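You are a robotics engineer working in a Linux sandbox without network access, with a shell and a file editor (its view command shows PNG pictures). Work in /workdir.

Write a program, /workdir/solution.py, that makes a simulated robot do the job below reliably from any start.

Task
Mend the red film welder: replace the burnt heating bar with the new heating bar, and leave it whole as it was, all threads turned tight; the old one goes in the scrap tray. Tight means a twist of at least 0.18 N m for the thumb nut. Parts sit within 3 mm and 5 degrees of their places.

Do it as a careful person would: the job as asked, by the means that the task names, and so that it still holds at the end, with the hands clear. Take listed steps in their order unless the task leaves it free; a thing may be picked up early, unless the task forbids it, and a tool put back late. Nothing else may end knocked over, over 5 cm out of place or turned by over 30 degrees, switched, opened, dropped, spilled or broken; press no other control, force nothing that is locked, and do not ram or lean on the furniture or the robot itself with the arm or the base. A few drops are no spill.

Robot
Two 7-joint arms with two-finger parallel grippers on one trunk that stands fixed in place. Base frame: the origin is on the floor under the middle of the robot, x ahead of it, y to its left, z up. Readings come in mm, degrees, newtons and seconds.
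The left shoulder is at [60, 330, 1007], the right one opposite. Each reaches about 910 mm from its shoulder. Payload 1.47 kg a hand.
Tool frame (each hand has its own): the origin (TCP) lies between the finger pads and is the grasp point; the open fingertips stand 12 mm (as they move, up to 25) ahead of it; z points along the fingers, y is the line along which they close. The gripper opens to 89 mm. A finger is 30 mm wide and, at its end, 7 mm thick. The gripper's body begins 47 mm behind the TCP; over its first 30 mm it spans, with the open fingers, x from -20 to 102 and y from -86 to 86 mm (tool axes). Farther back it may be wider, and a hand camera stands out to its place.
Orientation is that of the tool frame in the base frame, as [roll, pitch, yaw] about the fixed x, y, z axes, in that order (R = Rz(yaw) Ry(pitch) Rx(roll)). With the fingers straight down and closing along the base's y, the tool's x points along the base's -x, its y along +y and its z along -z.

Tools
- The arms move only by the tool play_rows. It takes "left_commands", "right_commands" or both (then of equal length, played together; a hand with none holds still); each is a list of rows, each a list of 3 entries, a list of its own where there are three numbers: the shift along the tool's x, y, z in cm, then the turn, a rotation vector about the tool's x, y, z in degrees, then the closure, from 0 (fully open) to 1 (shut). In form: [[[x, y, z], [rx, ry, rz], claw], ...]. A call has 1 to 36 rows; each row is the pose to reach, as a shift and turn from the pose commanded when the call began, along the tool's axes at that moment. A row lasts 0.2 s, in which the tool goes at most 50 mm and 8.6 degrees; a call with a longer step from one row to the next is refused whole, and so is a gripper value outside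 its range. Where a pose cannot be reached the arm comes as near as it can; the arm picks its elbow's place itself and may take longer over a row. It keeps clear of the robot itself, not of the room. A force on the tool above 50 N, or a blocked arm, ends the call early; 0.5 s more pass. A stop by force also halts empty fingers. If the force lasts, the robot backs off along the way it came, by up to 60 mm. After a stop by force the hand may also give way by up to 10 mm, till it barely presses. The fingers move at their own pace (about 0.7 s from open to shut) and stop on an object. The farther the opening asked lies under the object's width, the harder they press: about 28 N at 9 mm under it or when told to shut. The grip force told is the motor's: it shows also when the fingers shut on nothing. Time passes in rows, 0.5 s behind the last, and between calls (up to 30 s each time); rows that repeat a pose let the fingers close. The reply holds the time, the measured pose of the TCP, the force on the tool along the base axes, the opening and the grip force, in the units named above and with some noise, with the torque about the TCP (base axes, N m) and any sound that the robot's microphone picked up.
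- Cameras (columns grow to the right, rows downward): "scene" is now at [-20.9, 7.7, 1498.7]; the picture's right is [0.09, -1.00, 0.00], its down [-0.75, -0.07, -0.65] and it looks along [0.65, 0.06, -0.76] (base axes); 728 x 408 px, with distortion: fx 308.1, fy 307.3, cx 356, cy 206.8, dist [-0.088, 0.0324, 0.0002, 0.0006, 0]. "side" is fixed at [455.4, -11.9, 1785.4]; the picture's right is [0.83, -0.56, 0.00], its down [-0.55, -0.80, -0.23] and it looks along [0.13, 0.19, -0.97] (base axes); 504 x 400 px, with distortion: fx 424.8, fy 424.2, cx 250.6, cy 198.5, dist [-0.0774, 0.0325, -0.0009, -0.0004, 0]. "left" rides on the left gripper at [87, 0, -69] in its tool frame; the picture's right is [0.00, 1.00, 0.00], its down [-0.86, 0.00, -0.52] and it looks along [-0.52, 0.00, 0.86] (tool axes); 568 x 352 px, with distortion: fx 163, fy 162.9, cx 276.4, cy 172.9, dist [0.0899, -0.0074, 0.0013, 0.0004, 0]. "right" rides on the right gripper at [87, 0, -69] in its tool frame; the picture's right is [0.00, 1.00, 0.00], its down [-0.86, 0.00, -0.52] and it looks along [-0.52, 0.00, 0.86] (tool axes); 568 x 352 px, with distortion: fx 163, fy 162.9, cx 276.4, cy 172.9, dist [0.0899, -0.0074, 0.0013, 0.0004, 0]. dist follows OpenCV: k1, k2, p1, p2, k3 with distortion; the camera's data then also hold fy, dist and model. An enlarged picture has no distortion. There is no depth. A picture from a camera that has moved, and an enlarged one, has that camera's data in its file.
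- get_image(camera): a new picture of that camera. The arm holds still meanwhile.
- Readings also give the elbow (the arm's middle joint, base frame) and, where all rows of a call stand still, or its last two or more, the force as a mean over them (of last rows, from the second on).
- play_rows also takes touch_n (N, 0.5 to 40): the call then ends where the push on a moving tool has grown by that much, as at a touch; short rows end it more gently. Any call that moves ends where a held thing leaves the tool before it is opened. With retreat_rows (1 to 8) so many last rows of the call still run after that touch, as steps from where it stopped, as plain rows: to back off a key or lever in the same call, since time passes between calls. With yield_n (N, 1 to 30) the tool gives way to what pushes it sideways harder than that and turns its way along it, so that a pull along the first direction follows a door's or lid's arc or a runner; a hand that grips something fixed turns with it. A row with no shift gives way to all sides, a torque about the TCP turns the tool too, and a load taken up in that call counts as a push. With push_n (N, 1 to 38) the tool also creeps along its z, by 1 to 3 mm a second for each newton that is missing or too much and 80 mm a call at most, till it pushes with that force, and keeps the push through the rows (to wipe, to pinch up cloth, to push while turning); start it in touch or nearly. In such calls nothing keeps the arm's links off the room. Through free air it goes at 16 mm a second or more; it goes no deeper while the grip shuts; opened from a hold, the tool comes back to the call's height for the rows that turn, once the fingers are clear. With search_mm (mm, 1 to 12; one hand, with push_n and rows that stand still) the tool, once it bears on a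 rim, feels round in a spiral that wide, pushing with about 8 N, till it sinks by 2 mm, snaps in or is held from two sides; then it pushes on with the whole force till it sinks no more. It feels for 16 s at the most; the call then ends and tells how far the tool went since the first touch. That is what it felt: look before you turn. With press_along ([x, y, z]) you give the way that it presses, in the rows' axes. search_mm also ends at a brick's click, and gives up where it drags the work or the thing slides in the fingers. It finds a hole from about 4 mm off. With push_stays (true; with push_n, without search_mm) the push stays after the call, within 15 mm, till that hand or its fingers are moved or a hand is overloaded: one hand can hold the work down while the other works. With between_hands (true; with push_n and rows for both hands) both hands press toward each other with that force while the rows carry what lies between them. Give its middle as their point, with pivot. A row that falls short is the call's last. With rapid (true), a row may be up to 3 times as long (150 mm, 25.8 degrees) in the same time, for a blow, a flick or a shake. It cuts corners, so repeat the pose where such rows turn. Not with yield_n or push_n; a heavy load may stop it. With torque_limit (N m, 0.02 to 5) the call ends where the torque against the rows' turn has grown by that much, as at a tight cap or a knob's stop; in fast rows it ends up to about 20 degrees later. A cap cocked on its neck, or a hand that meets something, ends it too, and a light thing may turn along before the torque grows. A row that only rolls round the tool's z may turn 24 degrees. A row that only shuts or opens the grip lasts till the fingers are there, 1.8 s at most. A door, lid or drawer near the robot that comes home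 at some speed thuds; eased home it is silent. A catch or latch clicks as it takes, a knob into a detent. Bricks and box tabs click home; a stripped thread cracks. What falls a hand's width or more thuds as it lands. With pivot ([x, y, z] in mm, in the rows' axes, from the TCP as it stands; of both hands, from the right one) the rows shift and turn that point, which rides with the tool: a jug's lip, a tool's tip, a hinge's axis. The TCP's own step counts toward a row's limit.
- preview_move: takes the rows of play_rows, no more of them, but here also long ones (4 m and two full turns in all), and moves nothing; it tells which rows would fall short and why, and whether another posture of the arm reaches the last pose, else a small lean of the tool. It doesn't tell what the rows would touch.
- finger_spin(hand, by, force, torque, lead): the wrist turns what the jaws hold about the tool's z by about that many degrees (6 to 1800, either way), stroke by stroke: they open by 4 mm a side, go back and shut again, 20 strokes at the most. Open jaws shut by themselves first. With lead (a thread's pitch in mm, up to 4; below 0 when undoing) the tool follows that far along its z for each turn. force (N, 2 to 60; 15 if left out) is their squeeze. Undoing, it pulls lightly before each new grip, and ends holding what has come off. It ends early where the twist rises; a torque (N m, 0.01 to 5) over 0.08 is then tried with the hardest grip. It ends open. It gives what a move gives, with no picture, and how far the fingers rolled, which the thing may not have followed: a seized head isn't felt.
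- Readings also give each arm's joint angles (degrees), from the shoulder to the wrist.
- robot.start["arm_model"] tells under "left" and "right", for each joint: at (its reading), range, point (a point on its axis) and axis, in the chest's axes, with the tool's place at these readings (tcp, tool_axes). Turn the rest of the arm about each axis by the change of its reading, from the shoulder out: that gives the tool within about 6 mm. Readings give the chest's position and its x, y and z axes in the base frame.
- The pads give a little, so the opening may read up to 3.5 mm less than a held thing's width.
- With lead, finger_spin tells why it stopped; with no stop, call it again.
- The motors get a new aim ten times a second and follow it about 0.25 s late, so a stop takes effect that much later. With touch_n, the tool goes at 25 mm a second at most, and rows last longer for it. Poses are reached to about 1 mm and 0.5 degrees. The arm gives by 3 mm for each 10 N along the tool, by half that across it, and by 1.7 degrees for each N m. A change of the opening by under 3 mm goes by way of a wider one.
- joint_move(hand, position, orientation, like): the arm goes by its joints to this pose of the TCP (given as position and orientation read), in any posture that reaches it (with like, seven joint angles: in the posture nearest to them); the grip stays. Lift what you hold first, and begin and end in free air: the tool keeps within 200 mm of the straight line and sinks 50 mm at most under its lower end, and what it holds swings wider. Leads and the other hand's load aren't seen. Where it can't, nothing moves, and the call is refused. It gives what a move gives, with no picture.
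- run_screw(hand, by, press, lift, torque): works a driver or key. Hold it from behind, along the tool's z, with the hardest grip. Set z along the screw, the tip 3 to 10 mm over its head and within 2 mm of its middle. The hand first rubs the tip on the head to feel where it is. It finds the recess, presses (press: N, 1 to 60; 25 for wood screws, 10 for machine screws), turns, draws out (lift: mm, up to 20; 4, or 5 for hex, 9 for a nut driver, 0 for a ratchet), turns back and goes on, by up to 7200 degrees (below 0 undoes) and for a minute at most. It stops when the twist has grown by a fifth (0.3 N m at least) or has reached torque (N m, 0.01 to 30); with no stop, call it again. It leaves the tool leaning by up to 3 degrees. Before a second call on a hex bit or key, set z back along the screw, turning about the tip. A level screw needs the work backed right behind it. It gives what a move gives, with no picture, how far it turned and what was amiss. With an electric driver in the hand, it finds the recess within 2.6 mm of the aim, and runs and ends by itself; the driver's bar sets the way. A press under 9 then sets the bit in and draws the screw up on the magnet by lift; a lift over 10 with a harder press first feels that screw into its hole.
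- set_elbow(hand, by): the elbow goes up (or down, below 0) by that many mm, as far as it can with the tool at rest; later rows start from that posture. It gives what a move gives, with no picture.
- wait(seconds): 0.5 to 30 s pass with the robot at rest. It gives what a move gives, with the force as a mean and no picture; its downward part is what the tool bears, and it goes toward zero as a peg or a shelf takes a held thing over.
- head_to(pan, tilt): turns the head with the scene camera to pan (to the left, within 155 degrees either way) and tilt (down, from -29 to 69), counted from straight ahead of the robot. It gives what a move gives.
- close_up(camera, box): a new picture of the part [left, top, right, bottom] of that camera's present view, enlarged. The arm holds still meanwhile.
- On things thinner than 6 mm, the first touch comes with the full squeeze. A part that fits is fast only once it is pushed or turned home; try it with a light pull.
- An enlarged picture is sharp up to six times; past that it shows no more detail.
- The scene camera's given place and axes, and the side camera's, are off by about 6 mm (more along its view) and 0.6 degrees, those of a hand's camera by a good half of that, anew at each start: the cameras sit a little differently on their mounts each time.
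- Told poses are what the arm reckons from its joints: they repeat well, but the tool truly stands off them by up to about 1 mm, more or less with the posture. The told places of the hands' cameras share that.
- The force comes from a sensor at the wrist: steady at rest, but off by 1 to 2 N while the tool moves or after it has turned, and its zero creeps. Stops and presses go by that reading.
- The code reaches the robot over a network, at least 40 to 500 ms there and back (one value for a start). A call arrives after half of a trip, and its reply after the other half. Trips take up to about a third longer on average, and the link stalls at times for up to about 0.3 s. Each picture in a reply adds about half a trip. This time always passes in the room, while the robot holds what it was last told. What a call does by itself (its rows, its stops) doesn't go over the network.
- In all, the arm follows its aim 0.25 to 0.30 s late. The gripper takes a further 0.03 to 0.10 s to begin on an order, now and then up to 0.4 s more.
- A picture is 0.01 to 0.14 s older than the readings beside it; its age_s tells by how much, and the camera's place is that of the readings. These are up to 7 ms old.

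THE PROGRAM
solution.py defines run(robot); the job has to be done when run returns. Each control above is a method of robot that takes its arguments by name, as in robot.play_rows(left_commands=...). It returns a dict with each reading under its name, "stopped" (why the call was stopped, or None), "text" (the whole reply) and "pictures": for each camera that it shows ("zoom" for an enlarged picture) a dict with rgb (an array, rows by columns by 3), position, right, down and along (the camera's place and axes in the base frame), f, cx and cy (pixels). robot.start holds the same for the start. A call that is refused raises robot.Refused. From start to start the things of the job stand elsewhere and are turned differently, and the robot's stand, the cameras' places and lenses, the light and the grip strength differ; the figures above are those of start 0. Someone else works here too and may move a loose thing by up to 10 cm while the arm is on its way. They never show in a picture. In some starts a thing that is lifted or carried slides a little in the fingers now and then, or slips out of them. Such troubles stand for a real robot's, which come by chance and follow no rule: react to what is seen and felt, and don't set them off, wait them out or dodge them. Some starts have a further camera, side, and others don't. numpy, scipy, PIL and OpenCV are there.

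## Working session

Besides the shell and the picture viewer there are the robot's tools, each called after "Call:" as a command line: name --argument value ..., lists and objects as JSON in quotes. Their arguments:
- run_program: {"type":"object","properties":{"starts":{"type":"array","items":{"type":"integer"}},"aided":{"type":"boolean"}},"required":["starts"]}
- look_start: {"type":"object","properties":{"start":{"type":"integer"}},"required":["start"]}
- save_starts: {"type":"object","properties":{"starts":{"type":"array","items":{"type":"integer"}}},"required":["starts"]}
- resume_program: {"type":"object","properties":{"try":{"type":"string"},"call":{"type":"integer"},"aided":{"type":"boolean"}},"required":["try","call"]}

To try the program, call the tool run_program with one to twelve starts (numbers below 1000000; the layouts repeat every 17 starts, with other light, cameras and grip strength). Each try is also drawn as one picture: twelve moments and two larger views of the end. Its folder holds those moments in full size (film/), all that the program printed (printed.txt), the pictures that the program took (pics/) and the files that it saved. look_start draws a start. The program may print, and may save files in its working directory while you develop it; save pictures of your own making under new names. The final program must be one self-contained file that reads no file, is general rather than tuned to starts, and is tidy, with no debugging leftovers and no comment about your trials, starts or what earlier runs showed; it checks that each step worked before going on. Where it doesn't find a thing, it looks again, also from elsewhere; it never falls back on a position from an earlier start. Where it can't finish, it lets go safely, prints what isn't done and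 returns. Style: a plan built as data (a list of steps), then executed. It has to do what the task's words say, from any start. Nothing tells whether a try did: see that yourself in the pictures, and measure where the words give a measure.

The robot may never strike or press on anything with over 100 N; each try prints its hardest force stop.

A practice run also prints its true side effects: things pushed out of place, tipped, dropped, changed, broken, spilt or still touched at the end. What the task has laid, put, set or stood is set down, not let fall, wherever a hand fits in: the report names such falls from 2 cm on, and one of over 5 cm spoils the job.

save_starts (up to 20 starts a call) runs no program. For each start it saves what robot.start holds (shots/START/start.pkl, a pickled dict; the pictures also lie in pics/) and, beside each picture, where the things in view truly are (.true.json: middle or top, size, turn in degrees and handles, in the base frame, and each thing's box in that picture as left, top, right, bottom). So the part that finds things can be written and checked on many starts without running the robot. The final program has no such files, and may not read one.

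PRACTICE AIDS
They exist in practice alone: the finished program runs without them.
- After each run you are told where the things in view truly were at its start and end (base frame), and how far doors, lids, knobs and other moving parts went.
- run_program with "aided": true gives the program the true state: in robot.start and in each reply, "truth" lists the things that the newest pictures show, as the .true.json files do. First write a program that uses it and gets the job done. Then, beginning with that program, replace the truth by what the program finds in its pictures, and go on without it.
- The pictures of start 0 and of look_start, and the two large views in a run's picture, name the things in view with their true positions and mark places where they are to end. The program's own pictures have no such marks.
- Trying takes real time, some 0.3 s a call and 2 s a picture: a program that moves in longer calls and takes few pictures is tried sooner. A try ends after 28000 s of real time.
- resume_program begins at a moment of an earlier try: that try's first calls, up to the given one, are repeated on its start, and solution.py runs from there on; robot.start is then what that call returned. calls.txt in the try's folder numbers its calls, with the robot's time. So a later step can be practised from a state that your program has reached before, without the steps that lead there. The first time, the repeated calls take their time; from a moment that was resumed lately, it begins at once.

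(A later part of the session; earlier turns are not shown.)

Call:
run_program --starts '[17,34,51,68]' --aided true

```text
start 17: the program ran to its end; ended at 84 s after 44 calls; force stops 0; side effects: none; picture: runs/010_start17/film.png
truly, at the start (base frame, mm): red film welder middle [615.0, 63.0, 785.0], turned -90.0 degrees; new heating bar middle [691.0, -177.0, 754.0], turned -90.0 degrees; bar cover middle [615.0, 33.0, 796.0], turned -90.0 degrees; thumb nut middle [615.0, 128.0, 807.0], turned -90.0 degrees; thumb nut middle [616.0, -62.0, 807.0], turned -90.0 degrees; burnt heating bar middle [615.0, 33.0, 788.0], turned -90.0 degrees; scrap tray top [556.0, 368.0, 744.0], turned -90.0 degrees; film welder arm middle [615.0, 250.0, 962.0], turned to 112.0 degrees (shut 0.0, open 112.0); scrap tray middle [556.0, 368.0, 752.0], turned -90.0 degrees; welder repair board middle [661.0, 108.0, 740.0], turned -90.0 degrees
truly, at the end (base frame, mm): red film welder middle [615.0, 63.0, 785.0], turned -90.0 degrees; new heating bar middle [691.0, -177.0, 754.0], turned -90.0 degrees; bar cover middle [615.0, 33.0, 796.0], turned -90.0 degrees; thumb nut middle [615.0, 128.0, 807.0], turned -90.0 degrees; thumb nut middle [616.0, -62.0, 807.0], turned -117.0 degrees; burnt heating bar middle [615.0, 33.0, 788.0], turned -90.0 degrees; scrap tray top [556.0, 368.0, 744.0], turned -90.0 degrees; welder repair board middle [661.0, 108.0, 740.0], turned -90.0 degrees; film welder arm middle [615.0, 250.0, 962.0], turned to 112.0 degrees (shut 0.0, open 112.0); scrap tray middle [556.0, 368.0, 752.0], turned -90.0 degrees; film welder leaflet middle [990.0, 191.0, 863.0], turned -84.0 degrees
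truly, parts that move: film welder arm turns from 0 (shut) to 112 (open) degrees: 112 at the start, 112 to 112 on the way, 112 at the end
0.1 grip 27.7 turned 1.1 stop nut -91.0 T 0.21 26.8 opped in row 2 (right hand): the torque grew by the amount asked; the commanded pose is now the measured one
0.15 grip 27.8 turned 5.4 stop nut -96.0 T 0.01 26.8 opped in row 3 (right hand): the torque grew by the amount asked; the commanded pose is now the measured one
0.2 grip 27.8 turned 3.7 stop nut -100.0 T -0.05 26.8 opped in row 3 (right hand): the torque grew by the amount asked; the commanded pose is now the measured one
0.25 grip 28.0 turned 2.6 stop nut -103.0 T -0.00 26.8 opped in row 3 (right hand): the torque grew by the amount asked; the commanded pose is now the measured one
0.3 grip 27.9 turned 5.3 stop nut -107.0 T -0.08 27.3 opped in row 3 (right hand): the torque grew by the amount asked; the commanded pose is now the measured one
0.35 grip 28.0 turned 4.8 stop nut -111.0 T -0.03 27.3 opped in row 3 (right hand): the torque grew by the amount asked; the commanded pose is now the measured one
0.4 grip 27.5 turned 3.5 stop nut -113.0 T -0.06 27.3 opped in row 3 (right hand): the torque grew by the amount asked; the commanded pose is now the measured one
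0.5 grip 27.1 turned 29.5 none nut -115.0 T 0.23 27.3 
spin -117.0 ngers rolled: 60.0;strokes: 2

start 34: the program ran to its end; ended at 75 s after 44 calls; force stops 0; side effects: none; picture: runs/010_start34/film.png
truly, at the start (base frame, mm): red film welder middle [615.0, 63.0, 785.0], turned -90.0 degrees; new heating bar middle [691.0, -177.0, 754.0], turned -90.0 degrees; bar cover middle [615.0, 33.0, 796.0], turned -90.0 degrees; thumb nut middle [615.0, 128.0, 807.0], turned -90.0 degrees; thumb nut middle [616.0, -62.0, 807.0], turned -90.0 degrees; burnt heating bar middle [615.0, 33.0, 788.0], turned -90.0 degrees; scrap tray top [556.0, 368.0, 744.0], turned -90.0 degrees; film welder arm middle [615.0, 251.0, 962.0], turned to 112.0 degrees (shut 0.0, open 112.0); scrap tray middle [556.0, 368.0, 752.0], turned -90.0 degrees; welder repair board middle [661.0, 108.0, 740.0], turned -90.0 degrees
truly, at the end (base frame, mm): red film welder middle [615.0, 63.0, 785.0], turned -90.0 degrees; new heating bar middle [691.0, -177.0, 754.0], turned -90.0 degrees; bar cover middle [615.0, 33.0, 796.0], turned -90.0 degrees; thumb nut middle [615.0, 128.0, 807.0], turned -90.0 degrees; thumb nut middle [616.0, -62.0, 807.0], turned -117.0 degrees; burnt heating bar middle [615.0, 33.0, 788.0], turned -90.0 degrees; scrap tray top [556.0, 368.0, 744.0], turned -90.0 degrees; welder repair board middle [661.0, 108.0, 740.0], turned -90.0 degrees; film welder arm middle [615.0, 251.0, 962.0], turned to 112.0 degrees (shut 0.0, open 112.0); scrap tray middle [556.0, 368.0, 752.0], turned -90.0 degrees; film welder leaflet middle [990.0, 192.0, 863.0], turned -84.0 degrees
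truly, parts that move: film welder arm turns from 0 (shut) to 112 (open) degrees: 112 at the start, 112 to 112 on the way, 112 at the end
0.1 grip 27.8 turned 1.5 stop nut -91.0 T 0.02 26.8 opped in row 2 (right hand): the torque grew by the amount asked; the commanded pose is now the measured one
0.15 grip 28.1 turned 7.5 stop nut -99.0 T -0.05 26.8 opped in row 4 (right hand): the torque grew by the amount asked; the commanded pose is now the measured one
0.2 grip 27.9 turned 1.8 stop nut -101.0 T -0.05 26.8 opped in row 3 (right hand): the torque grew by the amount asked; the commanded pose is now the measured one
0.25 grip 27.7 turned 3.8 stop nut -105.0 T -0.15 26.8 opped in row 3 (right hand): the torque grew by the amount asked; the commanded pose is now the measured one
0.3 grip 27.5 turned 3.8 stop nut -108.0 T -0.18 26.8 opped in row 3 (right hand): the torque grew by the amount asked; the commanded pose is now the measured one
0.35 grip 27.9 turned 4.3 stop nut -110.0 T -0.17 27.2 opped in row 3 (right hand): the torque grew by the amount asked; the commanded pose is now the measured one
0.4 grip 28.1 turned 7.1 stop nut -115.0 T -0.14 27.2 opped in row 4 (right hand): the torque grew by the amount asked; the commanded pose is now the measured one
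0.5 grip 27.7 turned 29.3 none nut -116.0 T 0.22 27.2 
spin -117.0 ngers rolled: 60.0;strokes: 1

start 51: the program ran to its end; ended at 74 s after 44 calls; force stops 0; side effects: none; picture: runs/010_start51/film.png
truly, at the start (base frame, mm): red film welder middle [615.0, 63.0, 785.0], turned -90.0 degrees; new heating bar middle [691.0, -177.0, 754.0], turned -90.0 degrees; bar cover middle [615.0, 33.0, 796.0], turned -90.0 degrees; thumb nut middle [615.0, 128.0, 807.0], turned -90.0 degrees; thumb nut middle [616.0, -62.0, 807.0], turned -90.0 degrees; burnt heating bar middle [615.0, 33.0, 788.0], turned -90.0 degrees; scrap tray top [556.0, 368.0, 744.0], turned -90.0 degrees; film welder arm middle [615.0, 250.0, 962.0], turned to 112.0 degrees (shut 0.0, open 112.0); scrap tray middle [556.0, 368.0, 752.0], turned -90.0 degrees
truly, at the end (base frame, mm): red film welder middle [615.0, 63.0, 785.0], turned -90.0 degrees; new heating bar middle [691.0, -177.0, 754.0], turned -90.0 degrees; bar cover middle [615.0, 32.0, 796.0], turned -90.0 degrees; thumb nut middle [615.0, 128.0, 807.0], turned -90.0 degrees; thumb nut middle [616.0, -62.0, 807.0], turned -119.0 degrees; burnt heating bar middle [615.0, 32.0, 788.0], turned -90.0 degrees; scrap tray top [556.0, 368.0, 744.0], turned -90.0 degrees; welder repair board middle [661.0, 108.0, 740.0], turned -90.0 degrees; film welder arm middle [615.0, 250.0, 962.0], turned to 112.0 degrees (shut 0.0, open 112.0); scrap tray middle [556.0, 368.0, 752.0], turned -90.0 degrees; film welder leaflet middle [990.0, 191.0, 863.0], turned -84.0 degrees
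truly, parts that move: film welder arm turns from 0 (shut) to 112 (open) degrees: 112 at the start, 112 to 112 on the way, 112 at the end
0.1 grip 27.9 turned 0.9 stop nut -91.0 T -0.11 26.8 topped in row 2 (right hand): the torque grew by the amount asked; the commanded pose is now the measured one
0.15 grip 27.7 turned 5.6 stop nut -96.0 T -0.15 26.8 topped in row 3 (right hand): the torque grew by the amount asked; the commanded pose is now the measured one
0.2 grip 27.6 turned 3.2 stop nut -100.0 T -0.21 27.2 topped in row 3 (right hand): the torque grew by the amount asked; the commanded pose is now the measured one
0.25 grip 28.2 turned 3.1 stop nut -103.0 T -0.23 26.8 topped in row 3 (right hand): the torque grew by the amount asked; the commanded pose is now the measured one
0.3 grip 28.2 turned 4.0 stop nut -107.0 T -0.25 27.2 topped in row 3 (right hand): the torque grew by the amount asked; the commanded pose is now the measured one
0.35 grip 28.0 turned 4.5 stop nut -110.0 T -0.32 26.8 topped in row 3 (right hand): the torque grew by the amount asked; the commanded pose is now the measured one
0.4 grip 28.0 turned 8.8 stop nut -116.0 T -0.19 27.2 topped in row 4 (right hand): the torque grew by the amount asked; the commanded pose is now the measured one
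0.5 grip 28.1 turned 29.6 none nut -118.0 T 0.11 27.2 
spin -119.0 ingers rolled: 60.0;strokes: 1

start 68: the program ran to its end; ended at 67 s after 44 calls; force stops 0; side effects: none; picture: runs/010_start68/film.png
truly, at the start (base frame, mm): red film welder middle [615.0, 63.0, 785.0], turned -90.0 degrees; new heating bar middle [691.0, -177.0, 754.0], turned -90.0 degrees; bar cover middle [615.0, 33.0, 796.0], turned -90.0 degrees; thumb nut middle [615.0, 128.0, 807.0], turned -90.0 degrees; thumb nut middle [616.0, -62.0, 807.0], turned -90.0 degrees; burnt heating bar middle [615.0, 33.0, 788.0], turned -90.0 degrees; scrap tray top [556.0, 368.0, 744.0], turned -90.0 degrees; film welder arm middle [615.0, 250.0, 962.0], turned to 112.0 degrees (shut 0.0, open 112.0)
truly, at the end (base frame, mm): red film welder middle [615.0, 63.0, 785.0], turned -90.0 degrees; new heating bar middle [691.0, -177.0, 754.0], turned -90.0 degrees; bar cover middle [615.0, 33.0, 796.0], turned -90.0 degrees; thumb nut middle [615.0, 128.0, 807.0], turned -90.0 degrees; thumb nut middle [616.0, -62.0, 807.0], turned -115.0 degrees; burnt heating bar middle [615.0, 33.0, 788.0], turned -90.0 degrees; scrap tray top [556.0, 368.0, 744.0], turned -90.0 degrees; welder repair board middle [661.0, 108.0, 740.0], turned -90.0 degrees; film welder arm middle [615.0, 250.0, 962.0], turned to 112.0 degrees (shut 0.0, open 112.0); scrap tray middle [556.0, 368.0, 752.0], turned -90.0 degrees; film welder leaflet middle [990.0, 191.0, 863.0], turned -84.0 degrees
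truly, parts that move: film welder arm turns from 0 (shut) to 112 (open) degrees: 112 at the start, 112 to 112 on the way, 112 at the end
0.1 grip 28.0 turned 0.9 stop nut -91.0 T -0.09 26.9 opped in row 2 (right hand): the torque grew by the amount asked; the commanded pose is now the measured one
0.15 grip 27.9 turned 3.7 stop nut -94.0 T -0.09 27.3 opped in row 3 (right hand): the torque grew by the amount asked; the commanded pose is now the measured one
0.2 grip 28.3 turned 5.0 stop nut -99.0 T -0.10 26.9 opped in row 3 (right hand): the torque grew by the amount asked; the commanded pose is now the measured one
0.25 grip 27.7 turned 5.4 stop nut -104.0 T -0.19 27.3 opped in row 3 (right hand): the torque grew by the amount asked; the commanded pose is now the measured one
0.3 grip 28.1 turned 2.9 stop nut -106.0 T -0.17 27.3 opped in row 3 (right hand): the torque grew by the amount asked; the commanded pose is now the measured one
0.35 grip 28.0 turned 5.3 stop nut -110.0 T -0.15 27.3 opped in row 3 (right hand): the torque grew by the amount asked; the commanded pose is now the measured one
0.4 grip 28.0 turned 4.4 stop nut -112.0 T -0.09 27.3 opped in row 3 (right hand): the torque grew by the amount asked; the commanded pose is now the measured one
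0.5 grip 27.8 turned 29.3 none nut -114.0 T 0.08 27.3 
spin -115.0 ngers rolled: 60.0;strokes: 1
```

```bash
cd /workdir && ls -la . dev runs && cat dev/p0_head.py dev/p1_hand.py
```

```text
.:
total 52
drwxr-xr-x  8 agent agent  4096 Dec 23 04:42 .
drwxr-xr-x 22 root  root   4096 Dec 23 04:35 ..
drwxr-xr-x  2 agent agent  4096 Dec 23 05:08 dev
drwxr-xr-x  2 agent agent  4096 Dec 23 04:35 pics
drwxr-xr-x 19 agent agent  4096 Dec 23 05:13 runs
drwxr-xr-x 19 agent agent  4096 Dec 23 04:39 shots
-rw-r--r--  1 agent agent 12845 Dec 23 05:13 solution.py
drwxr-xr-x  3 agent agent  4096 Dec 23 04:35 start0
-rw-r--r--  1 agent agent   728 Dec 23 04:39 tab.py
drwxr-xr-x  2 agent agent  4096 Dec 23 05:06 v

dev:
total 60
drwxr-xr-x 2 agent agent  4096 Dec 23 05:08 .
drwxr-xr-x 8 agent agent  4096 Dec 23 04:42 ..
-rw-r--r-- 1 agent agent  2670 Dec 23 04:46 base.py
-rw-r--r-- 1 agent agent  1122 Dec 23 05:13 e1.py
-rw-r--r-- 1 agent agent   640 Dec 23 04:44 mont.py
-rw-r--r-- 1 agent agent  2683 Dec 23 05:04 p0_head.py
-rw-r--r-- 1 agent agent  9040 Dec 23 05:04 p1_hand.py
-rw-r--r-- 1 agent agent 11923 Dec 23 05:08 p2_vision.py
-rw-r--r-- 1 agent agent   791 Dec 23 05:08 p3_parts.py
-rw-r--r-- 1 agent agent  2232 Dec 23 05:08 t_nut.py
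-rw-r--r-- 1 agent agent   643 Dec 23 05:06 util.py

runs:
total 76
drwxr-xr-x 19 agent agent 4096 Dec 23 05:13 .
drwxr-xr-x  8 agent agent 4096 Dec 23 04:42 ..
drwxr-xr-x  4 agent agent 4096 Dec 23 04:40 002_start2
drwxr-xr-x  4 agent agent 4096 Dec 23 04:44 003_start0
drwxr-xr-x  4 agent agent 4096 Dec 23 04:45 004_start0
drwxr-xr-x  4 agent agent 4096 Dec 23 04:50 005_start0
drwxr-xr-x  4 agent agent 4096 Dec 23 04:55 006_start0
drwxr-xr-x  3 agent agent 4096 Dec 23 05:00 007_start0
drwxr-xr-x  4 agent agent 4096 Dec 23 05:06 008_start0
drwxr-xr-x  4 agent agent 4096 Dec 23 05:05 008_start10
drwxr-xr-x  4 agent agent 4096 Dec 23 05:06 008_start11
drwxr-xr-x  4 agent agent 4096 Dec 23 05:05 008_start2
drwxr-xr-x  4 agent agent 4096 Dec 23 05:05 008_start4
drwxr-xr-x  4 agent agent 4096 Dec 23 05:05 008_start9
drwxr-xr-x  4 agent agent 4096 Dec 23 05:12 009_start0
drwxr-xr-x  4 agent agent 4096 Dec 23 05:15 010_start17
drwxr-xr-x  4 agent agent 4096 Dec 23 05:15 010_start34
drwxr-xr-x  4 agent agent 4096 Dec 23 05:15 010_start51
drwxr-xr-x  4 agent agent 4096 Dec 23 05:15 010_start68
"""Mend the film welder: take off nuts and cover, swap the heating bar, put everything back.

Units are mm, degrees and newtons, in the robot's base frame. A tool pose is the array
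[x, y, z, heading, lean, roll]: at lean = roll = 0 the fingers point straight down and the hand's
camera stands out toward the heading. Lean turns the tool about the line along which it closes.
"""
import itertools
import math
from dataclasses import dataclass, field

import cv2
import numpy as np
from scipy import ndimage, optimize
from scipy.spatial.transform import Rotation

UP = np.array([0.0, 0.0, 1.0])


class Trouble(Exception):
    """A step did not work out."""


# ---------------------------------------------------------------- geometry

def unit(angle):
    return np.array([math.cos(math.radians(angle)), math.sin(math.radians(angle)), 0.0])


def bearing(vector):
    return math.degrees(math.atan2(vector[1], vector[0]))


def wrap(angle, period=360.0):
    return (angle + period / 2) % period - period / 2


def flat_distance(a, b):
    return math.hypot(a[0] - b[0], a[1] - b[1])


def yaw_matrix(angle):
    return np.column_stack([unit(angle), unit(angle + 90), UP])


def axes_of(poses):
    """The tool's axes (as columns) at one pose or at many."""
    angles = np.asarray(poses)[..., 3:6]
    return Rotation.from_euler('ZYX', angles * [1, -1, 1] + [0, 0, 180], degrees=True).as_matrix()


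def pose_from(position, axes, near_heading):
    heading, lean, roll = Rotation.from_matrix(axes).as_euler('ZYX', degrees=True)
    return np.array([*position, near_heading + wrap(heading - near_heading), -lean, wrap(roll - 180)])


def pose_with(point_in_tool, place, heading, lean=0.0, roll=0.0):
    """The pose of this orientation that brings a point of the tool to a place."""
    pose = np.array([0.0, 0.0, 0.0, heading, lean, roll])
    pose[:3] = place - axes_of(pose) @ point_in_tool
    return pose


def raised(pose, by):
    return pose + np.array([0, 0, by, 0, 0, 0])


def at_height(pose, z):
    return raised(pose, z - pose[2])


def between(start, end, step, turn):
    """Poses on the line from start (left out) to end, at most step mm and turn degrees apart."""
    change = end - start
    count = max(1, math.ceil(max(np.linalg.norm(change[:3]) / step, np.linalg.norm(change[3:]) / turn) - 1e-6))
    return [start + change * k / count for k in range(1, count + 1)]


@dataclass
class Box:
    centre: np.ndarray
    axes: np.ndarray
    half: np.ndarray

    def distance(self, points):
        outside = np.abs((points - self.centre) @ self.axes) - self.half
        return np.linalg.norm(np.maximum(outside, 0), axis=-1) + np.minimum(outside.max(axis=-1), 0)


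# ---------------------------------------------------------------- the arms

FULL_GAP = 89.0
TIP = 25.0
FINGER_HALF_WIDTH = 15.0
CAMERA_IN_TOOL = np.array([87.0, 0.0, -69.0])
ROWS_PER_CALL = 36
WRIST_TURN = 140.0


def closure(gap):
    return float(np.clip(1 - gap / FULL_GAP, 0, 1))


class Hand:
    """One arm: its readings, its reach, its bulk and its moves."""

    def __init__(self, robot, name):
        self.robot, self.name = robot, name
        self.side = 1 if name == 'left' else -1
        self._measure_links(robot.start)
        turned = self.side * robot.start[name + '_joint angles'][6]
        self.pose = np.array([0, 0, 0, turned + self.azimuth(robot.start[name + '_position']), 0, 0])
        self.read(robot.start)
        self.aim = self.pose.copy()
        self.opening = 0.0 if self.grip > 5 else self.gap
        self.load = np.zeros((0, 4))
        self.camera_fix = np.zeros(6)

    def _measure_links(self, start):
        model = start['arm_model'][self.name]
        points, tool_z = np.array(model['point']), np.array(model['tool_axes'][2])
        self.shoulder = np.array(start['chest position']) + points[1] @ np.array(start['chest axes'])
        self.upper_arm = np.linalg.norm(points[3] - points[1])
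        self.forearm = np.linalg.norm(points[5] - points[3])
        wrist = points[5] - np.array(model['tcp'])
        self.wrist_back = -wrist @ tool_z
        self.wrist_aside = np.linalg.norm(wrist + self.wrist_back * tool_z)

    def azimuth(self, place):
        return bearing(np.asarray(place)[:3] - self.shoulder)

    def read(self, reply):
        name = self.name
        axes = Rotation.from_euler('xyz', reply[name + '_orientation'], degrees=True).as_matrix()
        self.pose = pose_from(reply[name + '_position'], axes, self.pose[3])
        self.force = np.array(reply.get(name + '_mean force', reply[name + '_contact_force']), float)
        self.torque = np.array(reply[name + '_ft_torque'])
        self.gap, self.grip = reply[name + '_finger_gap'], reply[name + '_grip_force']
        self.joints = np.array(reply[name + '_joint angles'])
        self.reply = reply

    def to_tool(self, points):
        return (points - self.pose[:3]) @ axes_of(self.pose)

    def to_base(self, points):
        return self.pose[:3] + points @ axes_of(self.pose).T

    # What the arm can reach and what room it takes.

    def wrists(self, poses):
        along = axes_of(poses)[:, :, 2]
        flange = poses[:, :3] - self.wrist_back * along
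        inward = self.shoulder - flange
        inward -= along * np.sum(inward * along, axis=1, keepdims=True)
        return flange + self.wrist_aside * inward / np.linalg.norm(inward, axis=1, keepdims=True)

    def spare_reach(self, poses):
        """How many mm are left to the stretched arm; below 0 where a pose is out of range."""
        poses = np.atleast_2d(poses)
        spare = self.upper_arm + self.forearm - np.linalg.norm(self.wrists(poses) - self.shoulder, axis=1)
        out = poses[:, :2] - self.shoulder[:2]
        turned = poses[:, 3] - np.degrees(np.arctan2(out[:, 1], out[:, 0]))
        cramped = (np.abs(turned) > WRIST_TURN) | (np.linalg.norm(out, axis=1) < 240) | (poses[:, 0] < 200)
        return np.where(cramped, -100.0, spare)

    @staticmethod
    def finger_balls(gap):
        y = gap / 2
        return np.array([(x, s * (y + out), z, radius) for s in (-1, 1) for x, out, z, radius in (
            (-10, 4, TIP - 5, 5), (0, 4, TIP - 5, 5), (10, 4, TIP - 5, 5), (-8, 8, 4, 9), (8, 8, 4, 9),
            (0, 14, -18, 17), (0, 28, -45, 18))])

    BODY_BALLS = np.array([(0, -32, -72, 30), (0, 32, -72, 30), (0, 0, -72, 28), (0, -22, -110, 42),
                           (0, 22, -110, 42), (0, 0, -160, 48), (0, 0, -205, 52), (0, 0, -250, 56),
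                           (87, 0, -72, 24), (65, 0, -112, 18)], float)

    def balls(self, poses, gap, load):
        """Centres (pose, ball, xyz) and radii of balls that stand for hand, load, wrist and forearm."""
        local = np.vstack([self.finger_balls(gap), self.BODY_BALLS, load])
        centres = poses[:, None, :3] + np.einsum('nij,mj->nmi', axes_of(poses), local[:, :3])
        wrists = self.wrists(poses)
        inward = self.shoulder - wrists
        span = np.linalg.norm(inward, axis=1, keepdims=True)
        cosine = np.clip((self.forearm ** 2 + span ** 2 - self.upper_arm ** 2) / (2 * self.forearm * span), -1, 1)
        to_elbow = cosine * inward / span + 0.7 * np.sqrt(1 - cosine ** 2) * UP
        arm = wrists[:, None] + np.array([0, 80, 160])[:, None] * to_elbow[:, None]
        return np.concatenate([centres, arm], axis=1), np.append(local[:, 3], [55, 58, 68])

    def clearance(self, poses, boxes, gap=None, load=None):
        poses = np.atleast_2d(poses)
        centres, radii = self.balls(poses, self.gap if gap is None else gap, self.load if load is None else load)
        room = np.full(len(poses), 1000.0)
        for box in boxes:
            room = np.minimum(room, (box.distance(centres) - radii).min(axis=1))
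        return room

    # Moves.

    def rows(self, poses, gaps):
        start = axes_of(self.aim)
        turns = Rotation.from_matrix(start.T @ axes_of(poses)).as_rotvec(degrees=True)
        shifts = (np.array(poses)[:, :3] - self.aim[:3]) @ start / 10
        return [[shift.tolist(), turn.tolist(), closure(gap)] for shift, turn, gap in zip(shifts, turns, gaps)]

    def took(self, reply, poses, gaps):
        """Take in the reply to some rows, and keep track of the pose that is now commanded."""
        path = np.array([self.aim] + list(poses))
        turned = self.side * reply[self.name + '_joint angles'][6] + self.azimuth(reply[self.name + '_position'])
        self.pose[3] = np.clip(turned, path[:, 3].min(), path[:, 3].max()) if reply['stopped'] else path[-1, 3]
        self.read(reply)
        self.opening = gaps[-1]
        error = np.abs(self.pose - path[-1])
        self.aim = self.pose.copy() if reply['stopped'] or error.max() > 4 else path[-1].copy()
        return reply['stopped']

    def play(self, poses, gaps=None, **options):
        """Run through the poses, one a row. Returns why the move was stopped, if it was."""
        gaps = [self.opening] * len(poses) if gaps is None else gaps
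        for first in range(0, len(poses), ROWS_PER_CALL):
            part = poses[first:first + ROWS_PER_CALL], gaps[first:first + ROWS_PER_CALL]
            reply = self.robot.play_rows(**{self.name + '_commands': self.rows(*part)}, **options)
            if self.took(reply, *part):
                return reply['stopped']
        return None

    def move(self, *waypoints, gap=None, step=45.0, turn=8.3, rest=0, **options):
        poses, last = [], self.aim
        for waypoint in waypoints:
            poses += between(last, waypoint, step, turn)
            last = waypoint
        poses += [last] * rest
        return self.play(poses, [self.opening if gap is None else gap] * len(poses), **options)

    def set_gap(self, gap, rest=1):
        return self.move(self.aim, gap=gap, rest=rest)

    def settle(self, target, within=0.2):
        """In free air: correct the aim until the measured pose is the target."""
        for _ in range(4):
            error = np.abs(self.pose - target)
            if error[:3].max() < within and error[3:].max() < within / 2:
                break
            self.aim = self.pose.copy()
            self.move(target, rest=1)
        self.aim = target.copy() if np.abs(self.pose - target).max() < 1 else self.pose.copy()

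    def route(self, goal, boxes, height, gap):
        """Waypoints to the goal: up to the travel height, round what stands in the way, and down."""
        def lifted(pose):
            return at_height(pose, max(pose[2], height))

        def drawn_in(pose, by, extra):
            moved = raised(pose, extra)
            moved[:3] -= unit(self.azimuth(pose)) * min(by, flat_distance(pose, self.shoulder) - 300)
            return moved if by else raised(pose, extra)

        first, last = lifted(self.aim), lifted(goal)
        ends = np.array([first, last])
        wanted_room = min(20.0, self.clearance(ends, boxes, gap).min() - 1)
        wanted_reach = min(4.0, self.spare_reach(ends).min() - 1)
        choices = []
        for out, back, extra in itertools.product((0, 60, 150, 280), (0, 60, 150, 280), (0, 50)):
            way = [first, drawn_in(first, out, extra), drawn_in(last, back, extra), last]
            choices.append((sum(np.linalg.norm(b[:3] - a[:3]) for a, b in zip(way, way[1:])), way))
        for _, way in sorted(choices, key=lambda choice: choice[0]):
            poses = np.array([p for a, b in zip(way, way[1:]) for p in between(a, b, 12, 6)])
            if self.spare_reach(poses).min() >= wanted_reach and self.clearance(poses, boxes, gap).min() >= wanted_room:
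                way = [self.aim] + way + [goal]
                return [b for a, b in zip(way, way[1:]) if np.abs(b - a).max() > 0.01] or [goal]
        raise Trouble(f'the {self.name} hand has no free way')
```

```bash
cd /workdir && cat dev/p2_vision.py dev/p3_parts.py dev/t_nut.py dev/util.py
```

```text
# ---------------------------------------------------------------- pictures

def tip_depth(gap):
    """How far the fingertips stand ahead of the TCP: they swing on links of 54 mm."""
    return TIP - 54 + math.sqrt(54 ** 2 - (gap / 2 - 9) ** 2)


def hand_hulls(gap):
    """Corner points (tool frame) of the convex pieces of the hand that its own camera sees."""
    tip, y = tip_depth(gap), gap / 2
    pieces = [[(x, s * 55, z) for x in (-22, 22) for s in (-1, 1) for z in (-45, -70)]]
    for s in (-1, 1):
        pieces.append([(x, s * (y + out), tip + z) for x in (-16, 16) for out, z in ((0, 0.5), (8, 0.5), (9, -20), (0, -42))])
        pieces.append([(x, s * (y + out), tip + z) for x in (-14, 14) for out, z in ((4, -16), (16, -16), (28, -36), (4, -45))])
        pieces.append([(x, s * out, z) for x in (-14, 14)
                       for out, z in ((y + 6, tip - 40), (y + 28, tip - 34), (y + 46, -56), (30, -70), (12, -50))])
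    return [np.array(piece, float) for piece in pieces]


class View:
    """A picture with its camera's geometry. That of a hand's camera is corrected by its calibration."""

    def __init__(self, picture, hand=None):
        self.picture, self.rgb = picture, picture['rgb']
        self.focal = np.array([picture['f'], picture.get('fy', picture['f'])])
        self.middle = np.array([picture['cx'], picture['cy']])
        self.distortion = np.array(picture.get('dist', np.zeros(5)), float)
        self.told_position = np.array(picture['position'], float)
        self.told_axes = np.column_stack([picture['right'], picture['down'], picture['along']])
        self.position, self.axes = self.corrected(hand.camera_fix if hand else np.zeros(6))
        self.free = np.ones(self.rgb.shape[:2], np.uint8)
        if hand:
            for piece in hand_hulls(hand.gap):
                local = (hand.to_base(piece) - self.position) @ self.axes
                pixels = self.pixels(local[:, :2] / np.maximum(local[:, 2:], 5))
                cv2.fillConvexPoly(self.free, cv2.convexHull(np.clip(pixels, -2e4, 2e4).astype(np.int32)), 0)
        self._tones = None

    def corrected(self, fix):
        return (self.told_position + self.told_axes @ fix[:3],
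                self.told_axes @ Rotation.from_rotvec(fix[3:], degrees=True).as_matrix())

    @property
    def tones(self):
        """The picture on a scale on which an edge counts about alike in light and in shade."""
        if self._tones is None:
            self._tones = np.log(cv2.GaussianBlur(self.rgb.astype(np.float32), (0, 0), 0.8) + 40)
        return self._tones

    def pixels(self, slopes):
        x, y = slopes[..., 0], slopes[..., 1]
        k1, k2, p1, p2, k3 = self.distortion
        r2 = np.minimum(x * x + y * y, 6.0)
        radial = 1 + r2 * (k1 + r2 * (k2 + r2 * k3))
        bent = np.stack([x * radial + 2 * p1 * x * y + p2 * (r2 + 2 * x * x),
                         y * radial + p1 * (r2 + 2 * y * y) + 2 * p2 * x * y], axis=-1)
        return bent * self.focal + self.middle

    def project(self, points, fix=None):
        position, axes = (self.position, self.axes) if fix is None else self.corrected(fix)
        local = (points - position) @ axes
        return np.where(local[..., 2:] > 5, self.pixels(local[..., :2] / np.maximum(local[..., 2:], 5)), -1e4)

    def sample(self, image, pixels):
        pixels = np.asarray(pixels, np.float32)
        grid = pixels if pixels.ndim == 3 else pixels[None]
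        values = cv2.remap(image, grid[..., 0], grid[..., 1], cv2.INTER_LINEAR)
        return values if pixels.ndim == 3 else values[0]

    def shows(self, pixels):
        return self.sample(self.free * np.uint8(255), pixels) == 255

    def scale_at(self, point):
        """Pixels for each mm, square to the line of sight."""
        return self.focal[0] / max(20.0, (point - self.position) @ self.axes[:, 2])


class Map:
    """A view redrawn as seen from straight above a level plane (or square to any plane)."""

    def __init__(self, view, centre, half_size, grain, axes=np.eye(3)):
        self.grain, self.axes = grain, axes
        count = np.ceil(np.broadcast_to(half_size, 2) / grain).astype(int)
        self.origin = centre - axes[:, :2] @ (count * grain)
        cells = np.stack(np.meshgrid(np.arange(2 * count[0] + 1), np.arange(2 * count[1] + 1)), axis=-1)
        self.points = self.place(cells)
        pixels = view.project(self.points)
        blur = 0.4 * grain * view.scale_at(centre)
        self.tones = view.sample(cv2.GaussianBlur(view.tones, (0, 0), blur) if blur > 0.6 else view.tones, pixels)
        self.rgb = np.exp(self.tones) - 40
        self.valid = ndimage.binary_erosion(view.shows(pixels), iterations=2, border_value=1)

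    def place(self, cells):
        return self.origin + (np.asarray(cells) * self.grain) @ self.axes[:, :2].T

    def cell(self, points):
        return (points - self.origin) @ self.axes[:, :2] / self.grain

    def edge_maps(self, spread, full):
        """For each of BINS directions: how surely an edge square to it runs near each cell (0 to 1)."""
        dx, dy = (cv2.Sobel(self.tones, cv2.CV_32F, *order, scale=1 / 8) for order in ((1, 0), (0, 1)))
        xx, yy, xy = (dx * dx).sum(-1), (dy * dy).sum(-1), (dx * dy).sum(-1)
        direction = 0.5 * np.arctan2(2 * xy, xx - yy)
        power = np.hypot(xx - yy, 2 * xy)
        strength = power / (power + full ** 2) * self.valid
        maps = [strength * np.cos(direction - math.pi * k / BINS) ** 8 for k in range(BINS)]
        return [cv2.GaussianBlur(m.astype(np.float32), (0, 0), spread) for m in maps]


BINS = 12


@dataclass
class Outline:
    """Points on a thing's edges in its own frame, with the edges' directions and weights."""
    points: np.ndarray
    tangents: np.ndarray
    weights: np.ndarray

    def __add__(self, other):
        return Outline(np.vstack([self.points, other.points]), np.vstack([self.tangents, other.tangents]),
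                       np.append(self.weights, other.weights))


def ring(radius, count, x=0.0, z=0.0, weight=1.0):
    angles = np.arange(count) * 360 / count
    return Outline(np.array([radius * unit(a) + [x, 0, z] for a in angles]),
                   np.array([unit(a + 90) for a in angles]), np.full(count, weight))


def polygon(corners, spacing, weight=1.0):
    points, tangents = [], []
    for a, b in zip(corners, np.roll(corners, -1, axis=0)):
        length = np.linalg.norm(b - a)
        count = max(2, round(length / spacing))
        points += [a + (b - a) * (k + 1) / (count + 1) for k in range(count)]
        tangents += [(b - a) / length] * count
    return Outline(np.array(points), np.array(tangents), np.full(len(points), weight))


def rectangle(length, width, spacing, x=0.0, z=0.0, weight=1.0):
    corners = np.array([(1, 1, 0), (-1, 1, 0), (-1, -1, 0), (1, -1, 0)]) * [length / 2, width / 2, 0]
    return polygon(corners + [x, 0, z], spacing, weight)


def match_outline(chart, outline, angles, spread=1.0, full=0.03, count=4, apart=10.0):
    """The best places of a flat outline on a map, as (score, place, angle on the map)."""
    edges = chart.edge_maps(spread, full)
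    pad = int(np.linalg.norm(outline.points[:, :2], axis=1).max() / chart.grain) + 2
    edges = [np.pad(edge, pad) for edge in edges]
    rows, columns = chart.valid.shape
    best, best_angle = np.zeros((rows, columns), np.float32), np.zeros((rows, columns), np.float32)
    for angle in angles:
        turn = yaw_matrix(angle)
        offsets = np.round(outline.points @ turn.T / chart.grain).astype(int) + pad
        bins = [round((bearing(t) + 90) * BINS / 180) % BINS for t in outline.tangents @ turn.T]
        total = np.zeros((rows, columns), np.float32)
        for (x, y, _), k, weight in zip(offsets, bins, outline.weights / outline.weights.sum()):
            total += np.float32(weight) * edges[k][y:y + rows, x:x + columns]
        best_angle[total > best] = angle
        best = np.maximum(best, total)
    found = []
    for _ in range(count):
        row, column = np.unravel_index(best.argmax(), best.shape)
        found.append((float(best[row, column]), chart.place([column, row]), float(best_angle[row, column])))
        cv2.circle(best, (int(column), int(row)), int(apart / chart.grain), 0, -1)
    return found


@dataclass
class Fit:
    position: np.ndarray
    axes: np.ndarray
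    support: float = 0.0
    seen: float = 0.0

    @property
    def yaw(self):
        return bearing(self.axes[:, 0])


def find_edges(view, outline, fit, reach):
    """For each visible point of the outline, the strongest edge within reach (mm) across it."""
    points = fit.position + outline.points @ fit.axes.T
    pixels = view.project(points)
    along = view.project(points + 0.2 * outline.tangents @ fit.axes.T) - pixels
    along /= np.maximum(np.linalg.norm(along, axis=1, keepdims=True), 1e-9)
    across = along[:, ::-1] * [1, -1]
    scales = np.array([view.scale_at(point) for point in points])
    steps = np.linspace(-1, 1, 41)[None] * np.maximum(reach * scales, 1.8)[:, None]
    line = pixels[:, None] + steps[..., None] * across[:, None]
    rise = 0.0
    for aside in (-1.5, 0.0, 1.5):
        shifted = line + aside * along[:, None]
        rise = rise + (view.sample(view.tones, shifted + 0.7 * across[:, None])
                       - view.sample(view.tones, shifted - 0.7 * across[:, None])) / 3
    strength = np.linalg.norm(rise, axis=-1)
    liked = strength * np.exp(-0.8 * np.linspace(-1, 1, 41) ** 2)
    peaks = (strength[:, 1:-1] >= strength[:, :-2]) & (strength[:, 1:-1] >= strength[:, 2:])
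    best = np.argmax(liked[:, 1:-1] * peaks, axis=1) + 1
    index = np.arange(len(points))
    inside = view.shows(line[:, 0]) | view.shows(line[:, -1])
    inside &= view.shows(pixels) & (pixels.min(axis=1) > 4) & ((view.rgb.shape[1::-1] - pixels).min(axis=1) > 5)
    power = strength[index, best] * peaks[index, best - 1]
    return line[index, best], across, scales, inside * power ** 2 / (power ** 2 + 0.04 ** 2), inside


def fit_outline(views, outline, fit, freedom, reaches=(1.5, 0.8, 0.5)):
    """Move an outline onto the edges in the views.

    freedom: how far it may be expected to be off, along (mm) and about (degrees) its own axes.
    """
    start, freedom, change = fit, np.maximum(freedom, 1e-3), np.zeros(6)

    def moved(by):
        return Fit(start.position + start.axes @ by[:3],
                   start.axes @ Rotation.from_rotvec(by[3:], degrees=True).as_matrix())

    def misses(by):
        placed = moved(by)
        points = placed.position + outline.points @ placed.axes.T
        return np.concatenate([((view.project(points) - edge[0]) * edge[1]).sum(axis=1) / edge[2]
                               for view, edge in zip(views, edges)])

    for reach in reaches:
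        edges = [find_edges(view, outline, moved(change), reach) for view in views]
        sure = np.concatenate([edge[3] for edge in edges])
        weights = np.tile(outline.weights, len(views))
        noise = np.concatenate([np.maximum(0.3 * reach, 0.35 / edge[2]) for edge in edges])
        miss = misses(change)
        slopes = np.column_stack([(misses(change + 0.01 * e) - miss) / 0.01 for e in np.eye(6)])
        step = np.zeros(6)
        for _ in range(8):
            trust = sure * weights / noise ** 2 / (1 + ((miss + slopes @ step) / noise) ** 2) ** 2
            step = -np.linalg.solve(slopes.T @ (slopes * trust[:, None]) + np.diag(freedom ** -2.0),
                                    slopes.T @ (trust * miss) + change / freedom ** 2)
        change = change + step
    result = moved(change)
    inside = np.concatenate([edge[4] for edge in edges])
    agree = sure * (np.abs(misses(change)) < 1.5 * noise)
    result.support = float((agree * weights).sum() / max((inside * weights).sum(), 1e-6))
    result.seen = float(outline.weights @ np.any([edge[4] for edge in edges], axis=0) / outline.weights.sum())
    return result


NUT_RADIUS, NUT_HEIGHT, BORE_RADIUS = 14.0, 14.0, 3.3
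NUT_OUTLINE = (polygon(np.array([NUT_RADIUS * unit(30 * k) for k in range(12)]), 1.8)
               + ring(BORE_RADIUS, 24, weight=1.3))


def fit_nut(view, guess, within, axes=np.eye(3), freedom=(4, 4, 4, 0, 0, 10)):
    """The top face of a nut that lies about in the guessed plane, within so many mm of the guess."""
    chart = Map(view, guess, within + NUT_RADIUS + 2, max(0.35, 0.8 / view.scale_at(guess)), axes)
    fits = [fit_outline([view], NUT_OUTLINE, Fit(place, axes @ yaw_matrix(angle)), np.array(freedom))
            for _, place, _ in match_outline(chart, NUT_OUTLINE, (0, 15), spread=1.3, count=3, apart=2)
            for angle in (0, 10, 20)]
    return max(fits, key=lambda fit: fit.support * min(fit.seen, 0.7))
import sys;sys.path.insert(0,'.')
from dev.util import *
src=''.join(open(f'dev/{p}.py').read() for p in ('p0_head','p1_hand','p2_vision','p3_parts'));exec(src)
class FakeHand:
    def __init__(s,pose,gap=88.8,fix=None): s.pose=pose;s.gap=gap;s.camera_fix=np.zeros(6) if fix is None else fix
    to_base=Hand.to_base
def draw(v,outline,fit,col=(0,255,0)):
    im=v.rgb.copy()
    cs,_=cv2.findContours(1-v.free,cv2.RETR_LIST,cv2.CHAIN_APPROX_NONE);cv2.drawContours(im,cs,-1,(0,128,255),1)
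    if fit is not None:
      for p in v.project(fit.position+outline.points@fit.axes.T):
        if abs(p).max()<5000: cv2.circle(im,(int(round(p[0])),int(round(p[1]))),2,col,-1)
    return im
if __name__=='__main__':
  import time
  ims=[];labs=[]
  for f in sorted(glob.glob('runs/008*/log.pkl')):
    log=pickle.load(open(f,'rb'));w=[t for t in log[0][2] if t['name']=='red film welder'][0]
    nuts=[np.array(w['centre'])*[1,1,0]+unit(w['yaw'])*u+UP*814 for u in (-65,125)]
    obs=[];t0=time.time()
    for e in log:
        if e[0].startswith('nut'):
            i=int(e[0][3]);v=View(e[1],FakeHand(e[4]));r=fit_nut(v,nuts[i],12)
            ok=r.support>0.6 and r.seen>0.75
            if ok: obs.append((i,v,v.project(r.position),r))
            if not ok or len(ims)%5==0: ims.append(draw(v,NUT_OUTLINE,r));labs.append('%.2f %.2f'%(r.support,r.seen))
    def res(x):
        P=[np.append(x[6+2*i:8+2*i],814+x[10]) for i in (0,1)]
        return np.concatenate([(v.project(P[i],x[:6])-px)/v.scale_at(P[i])/0.15 for i,v,px,r in obs]+[x[:3]/3,x[3:6]/0.35,[x[10]/1]])
    s=optimize.least_squares(res,np.r_[np.zeros(6),nuts[0][:2],nuts[1][:2],0])
    cov=np.sqrt(np.diag(np.linalg.pinv(s.jac.T@s.jac)))
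    print(f,len(obs),'fix',s.x[:6],'nuts',s.x[6:],'d %.2f'%np.linalg.norm(s.x[6:8]-s.x[8:10]),'rms %.3f'%(0.15*np.sqrt(np.mean(s.fun[:-7]**2))),time.time()-t0)
    print('  dz',np.array([(np.linalg.norm(r.position-v.position)-np.linalg.norm(np.append(s.x[6+2*i:8+2*i],814+s.x[10])-v.corrected(s.x[:6])[0])) for i,v,px,r in obs]), np.array([r.yaw%30 for *_,r in obs]).round())
    print('   sd',cov,[t['centre'] for t in log[0][2] if t['name']=='thumb nut'],np.array([r.support for *_,r in obs]))
  sheet(ims[:24],4,w=360,labels=labs)
import pickle,numpy as np,cv2,glob,sys
from PIL import Image,ImageDraw
np.set_printoptions(precision=2,suppress=True,linewidth=220)
def sheet(ims,cols,out='v/a.png',w=None,labels=None):
    ims=[Image.fromarray(np.clip(i,0,255).astype(np.uint8)).convert('RGB') for i in ims]
    if w: ims=[i.resize((w,int(i.height*w/i.width)),Image.LANCZOS) for i in ims]
    W=max(i.width for i in ims);H=max(i.height for i in ims)
    S=Image.new('RGB',(W*cols,H*((len(ims)+cols-1)//cols)))
    for k,i in enumerate(ims):
        if labels: ImageDraw.Draw(i).text((2,2),str(labels[k]),fill=(0,255,0))
        S.paste(i,(k%cols*W,k//cols*H))
    S.save(out)
```

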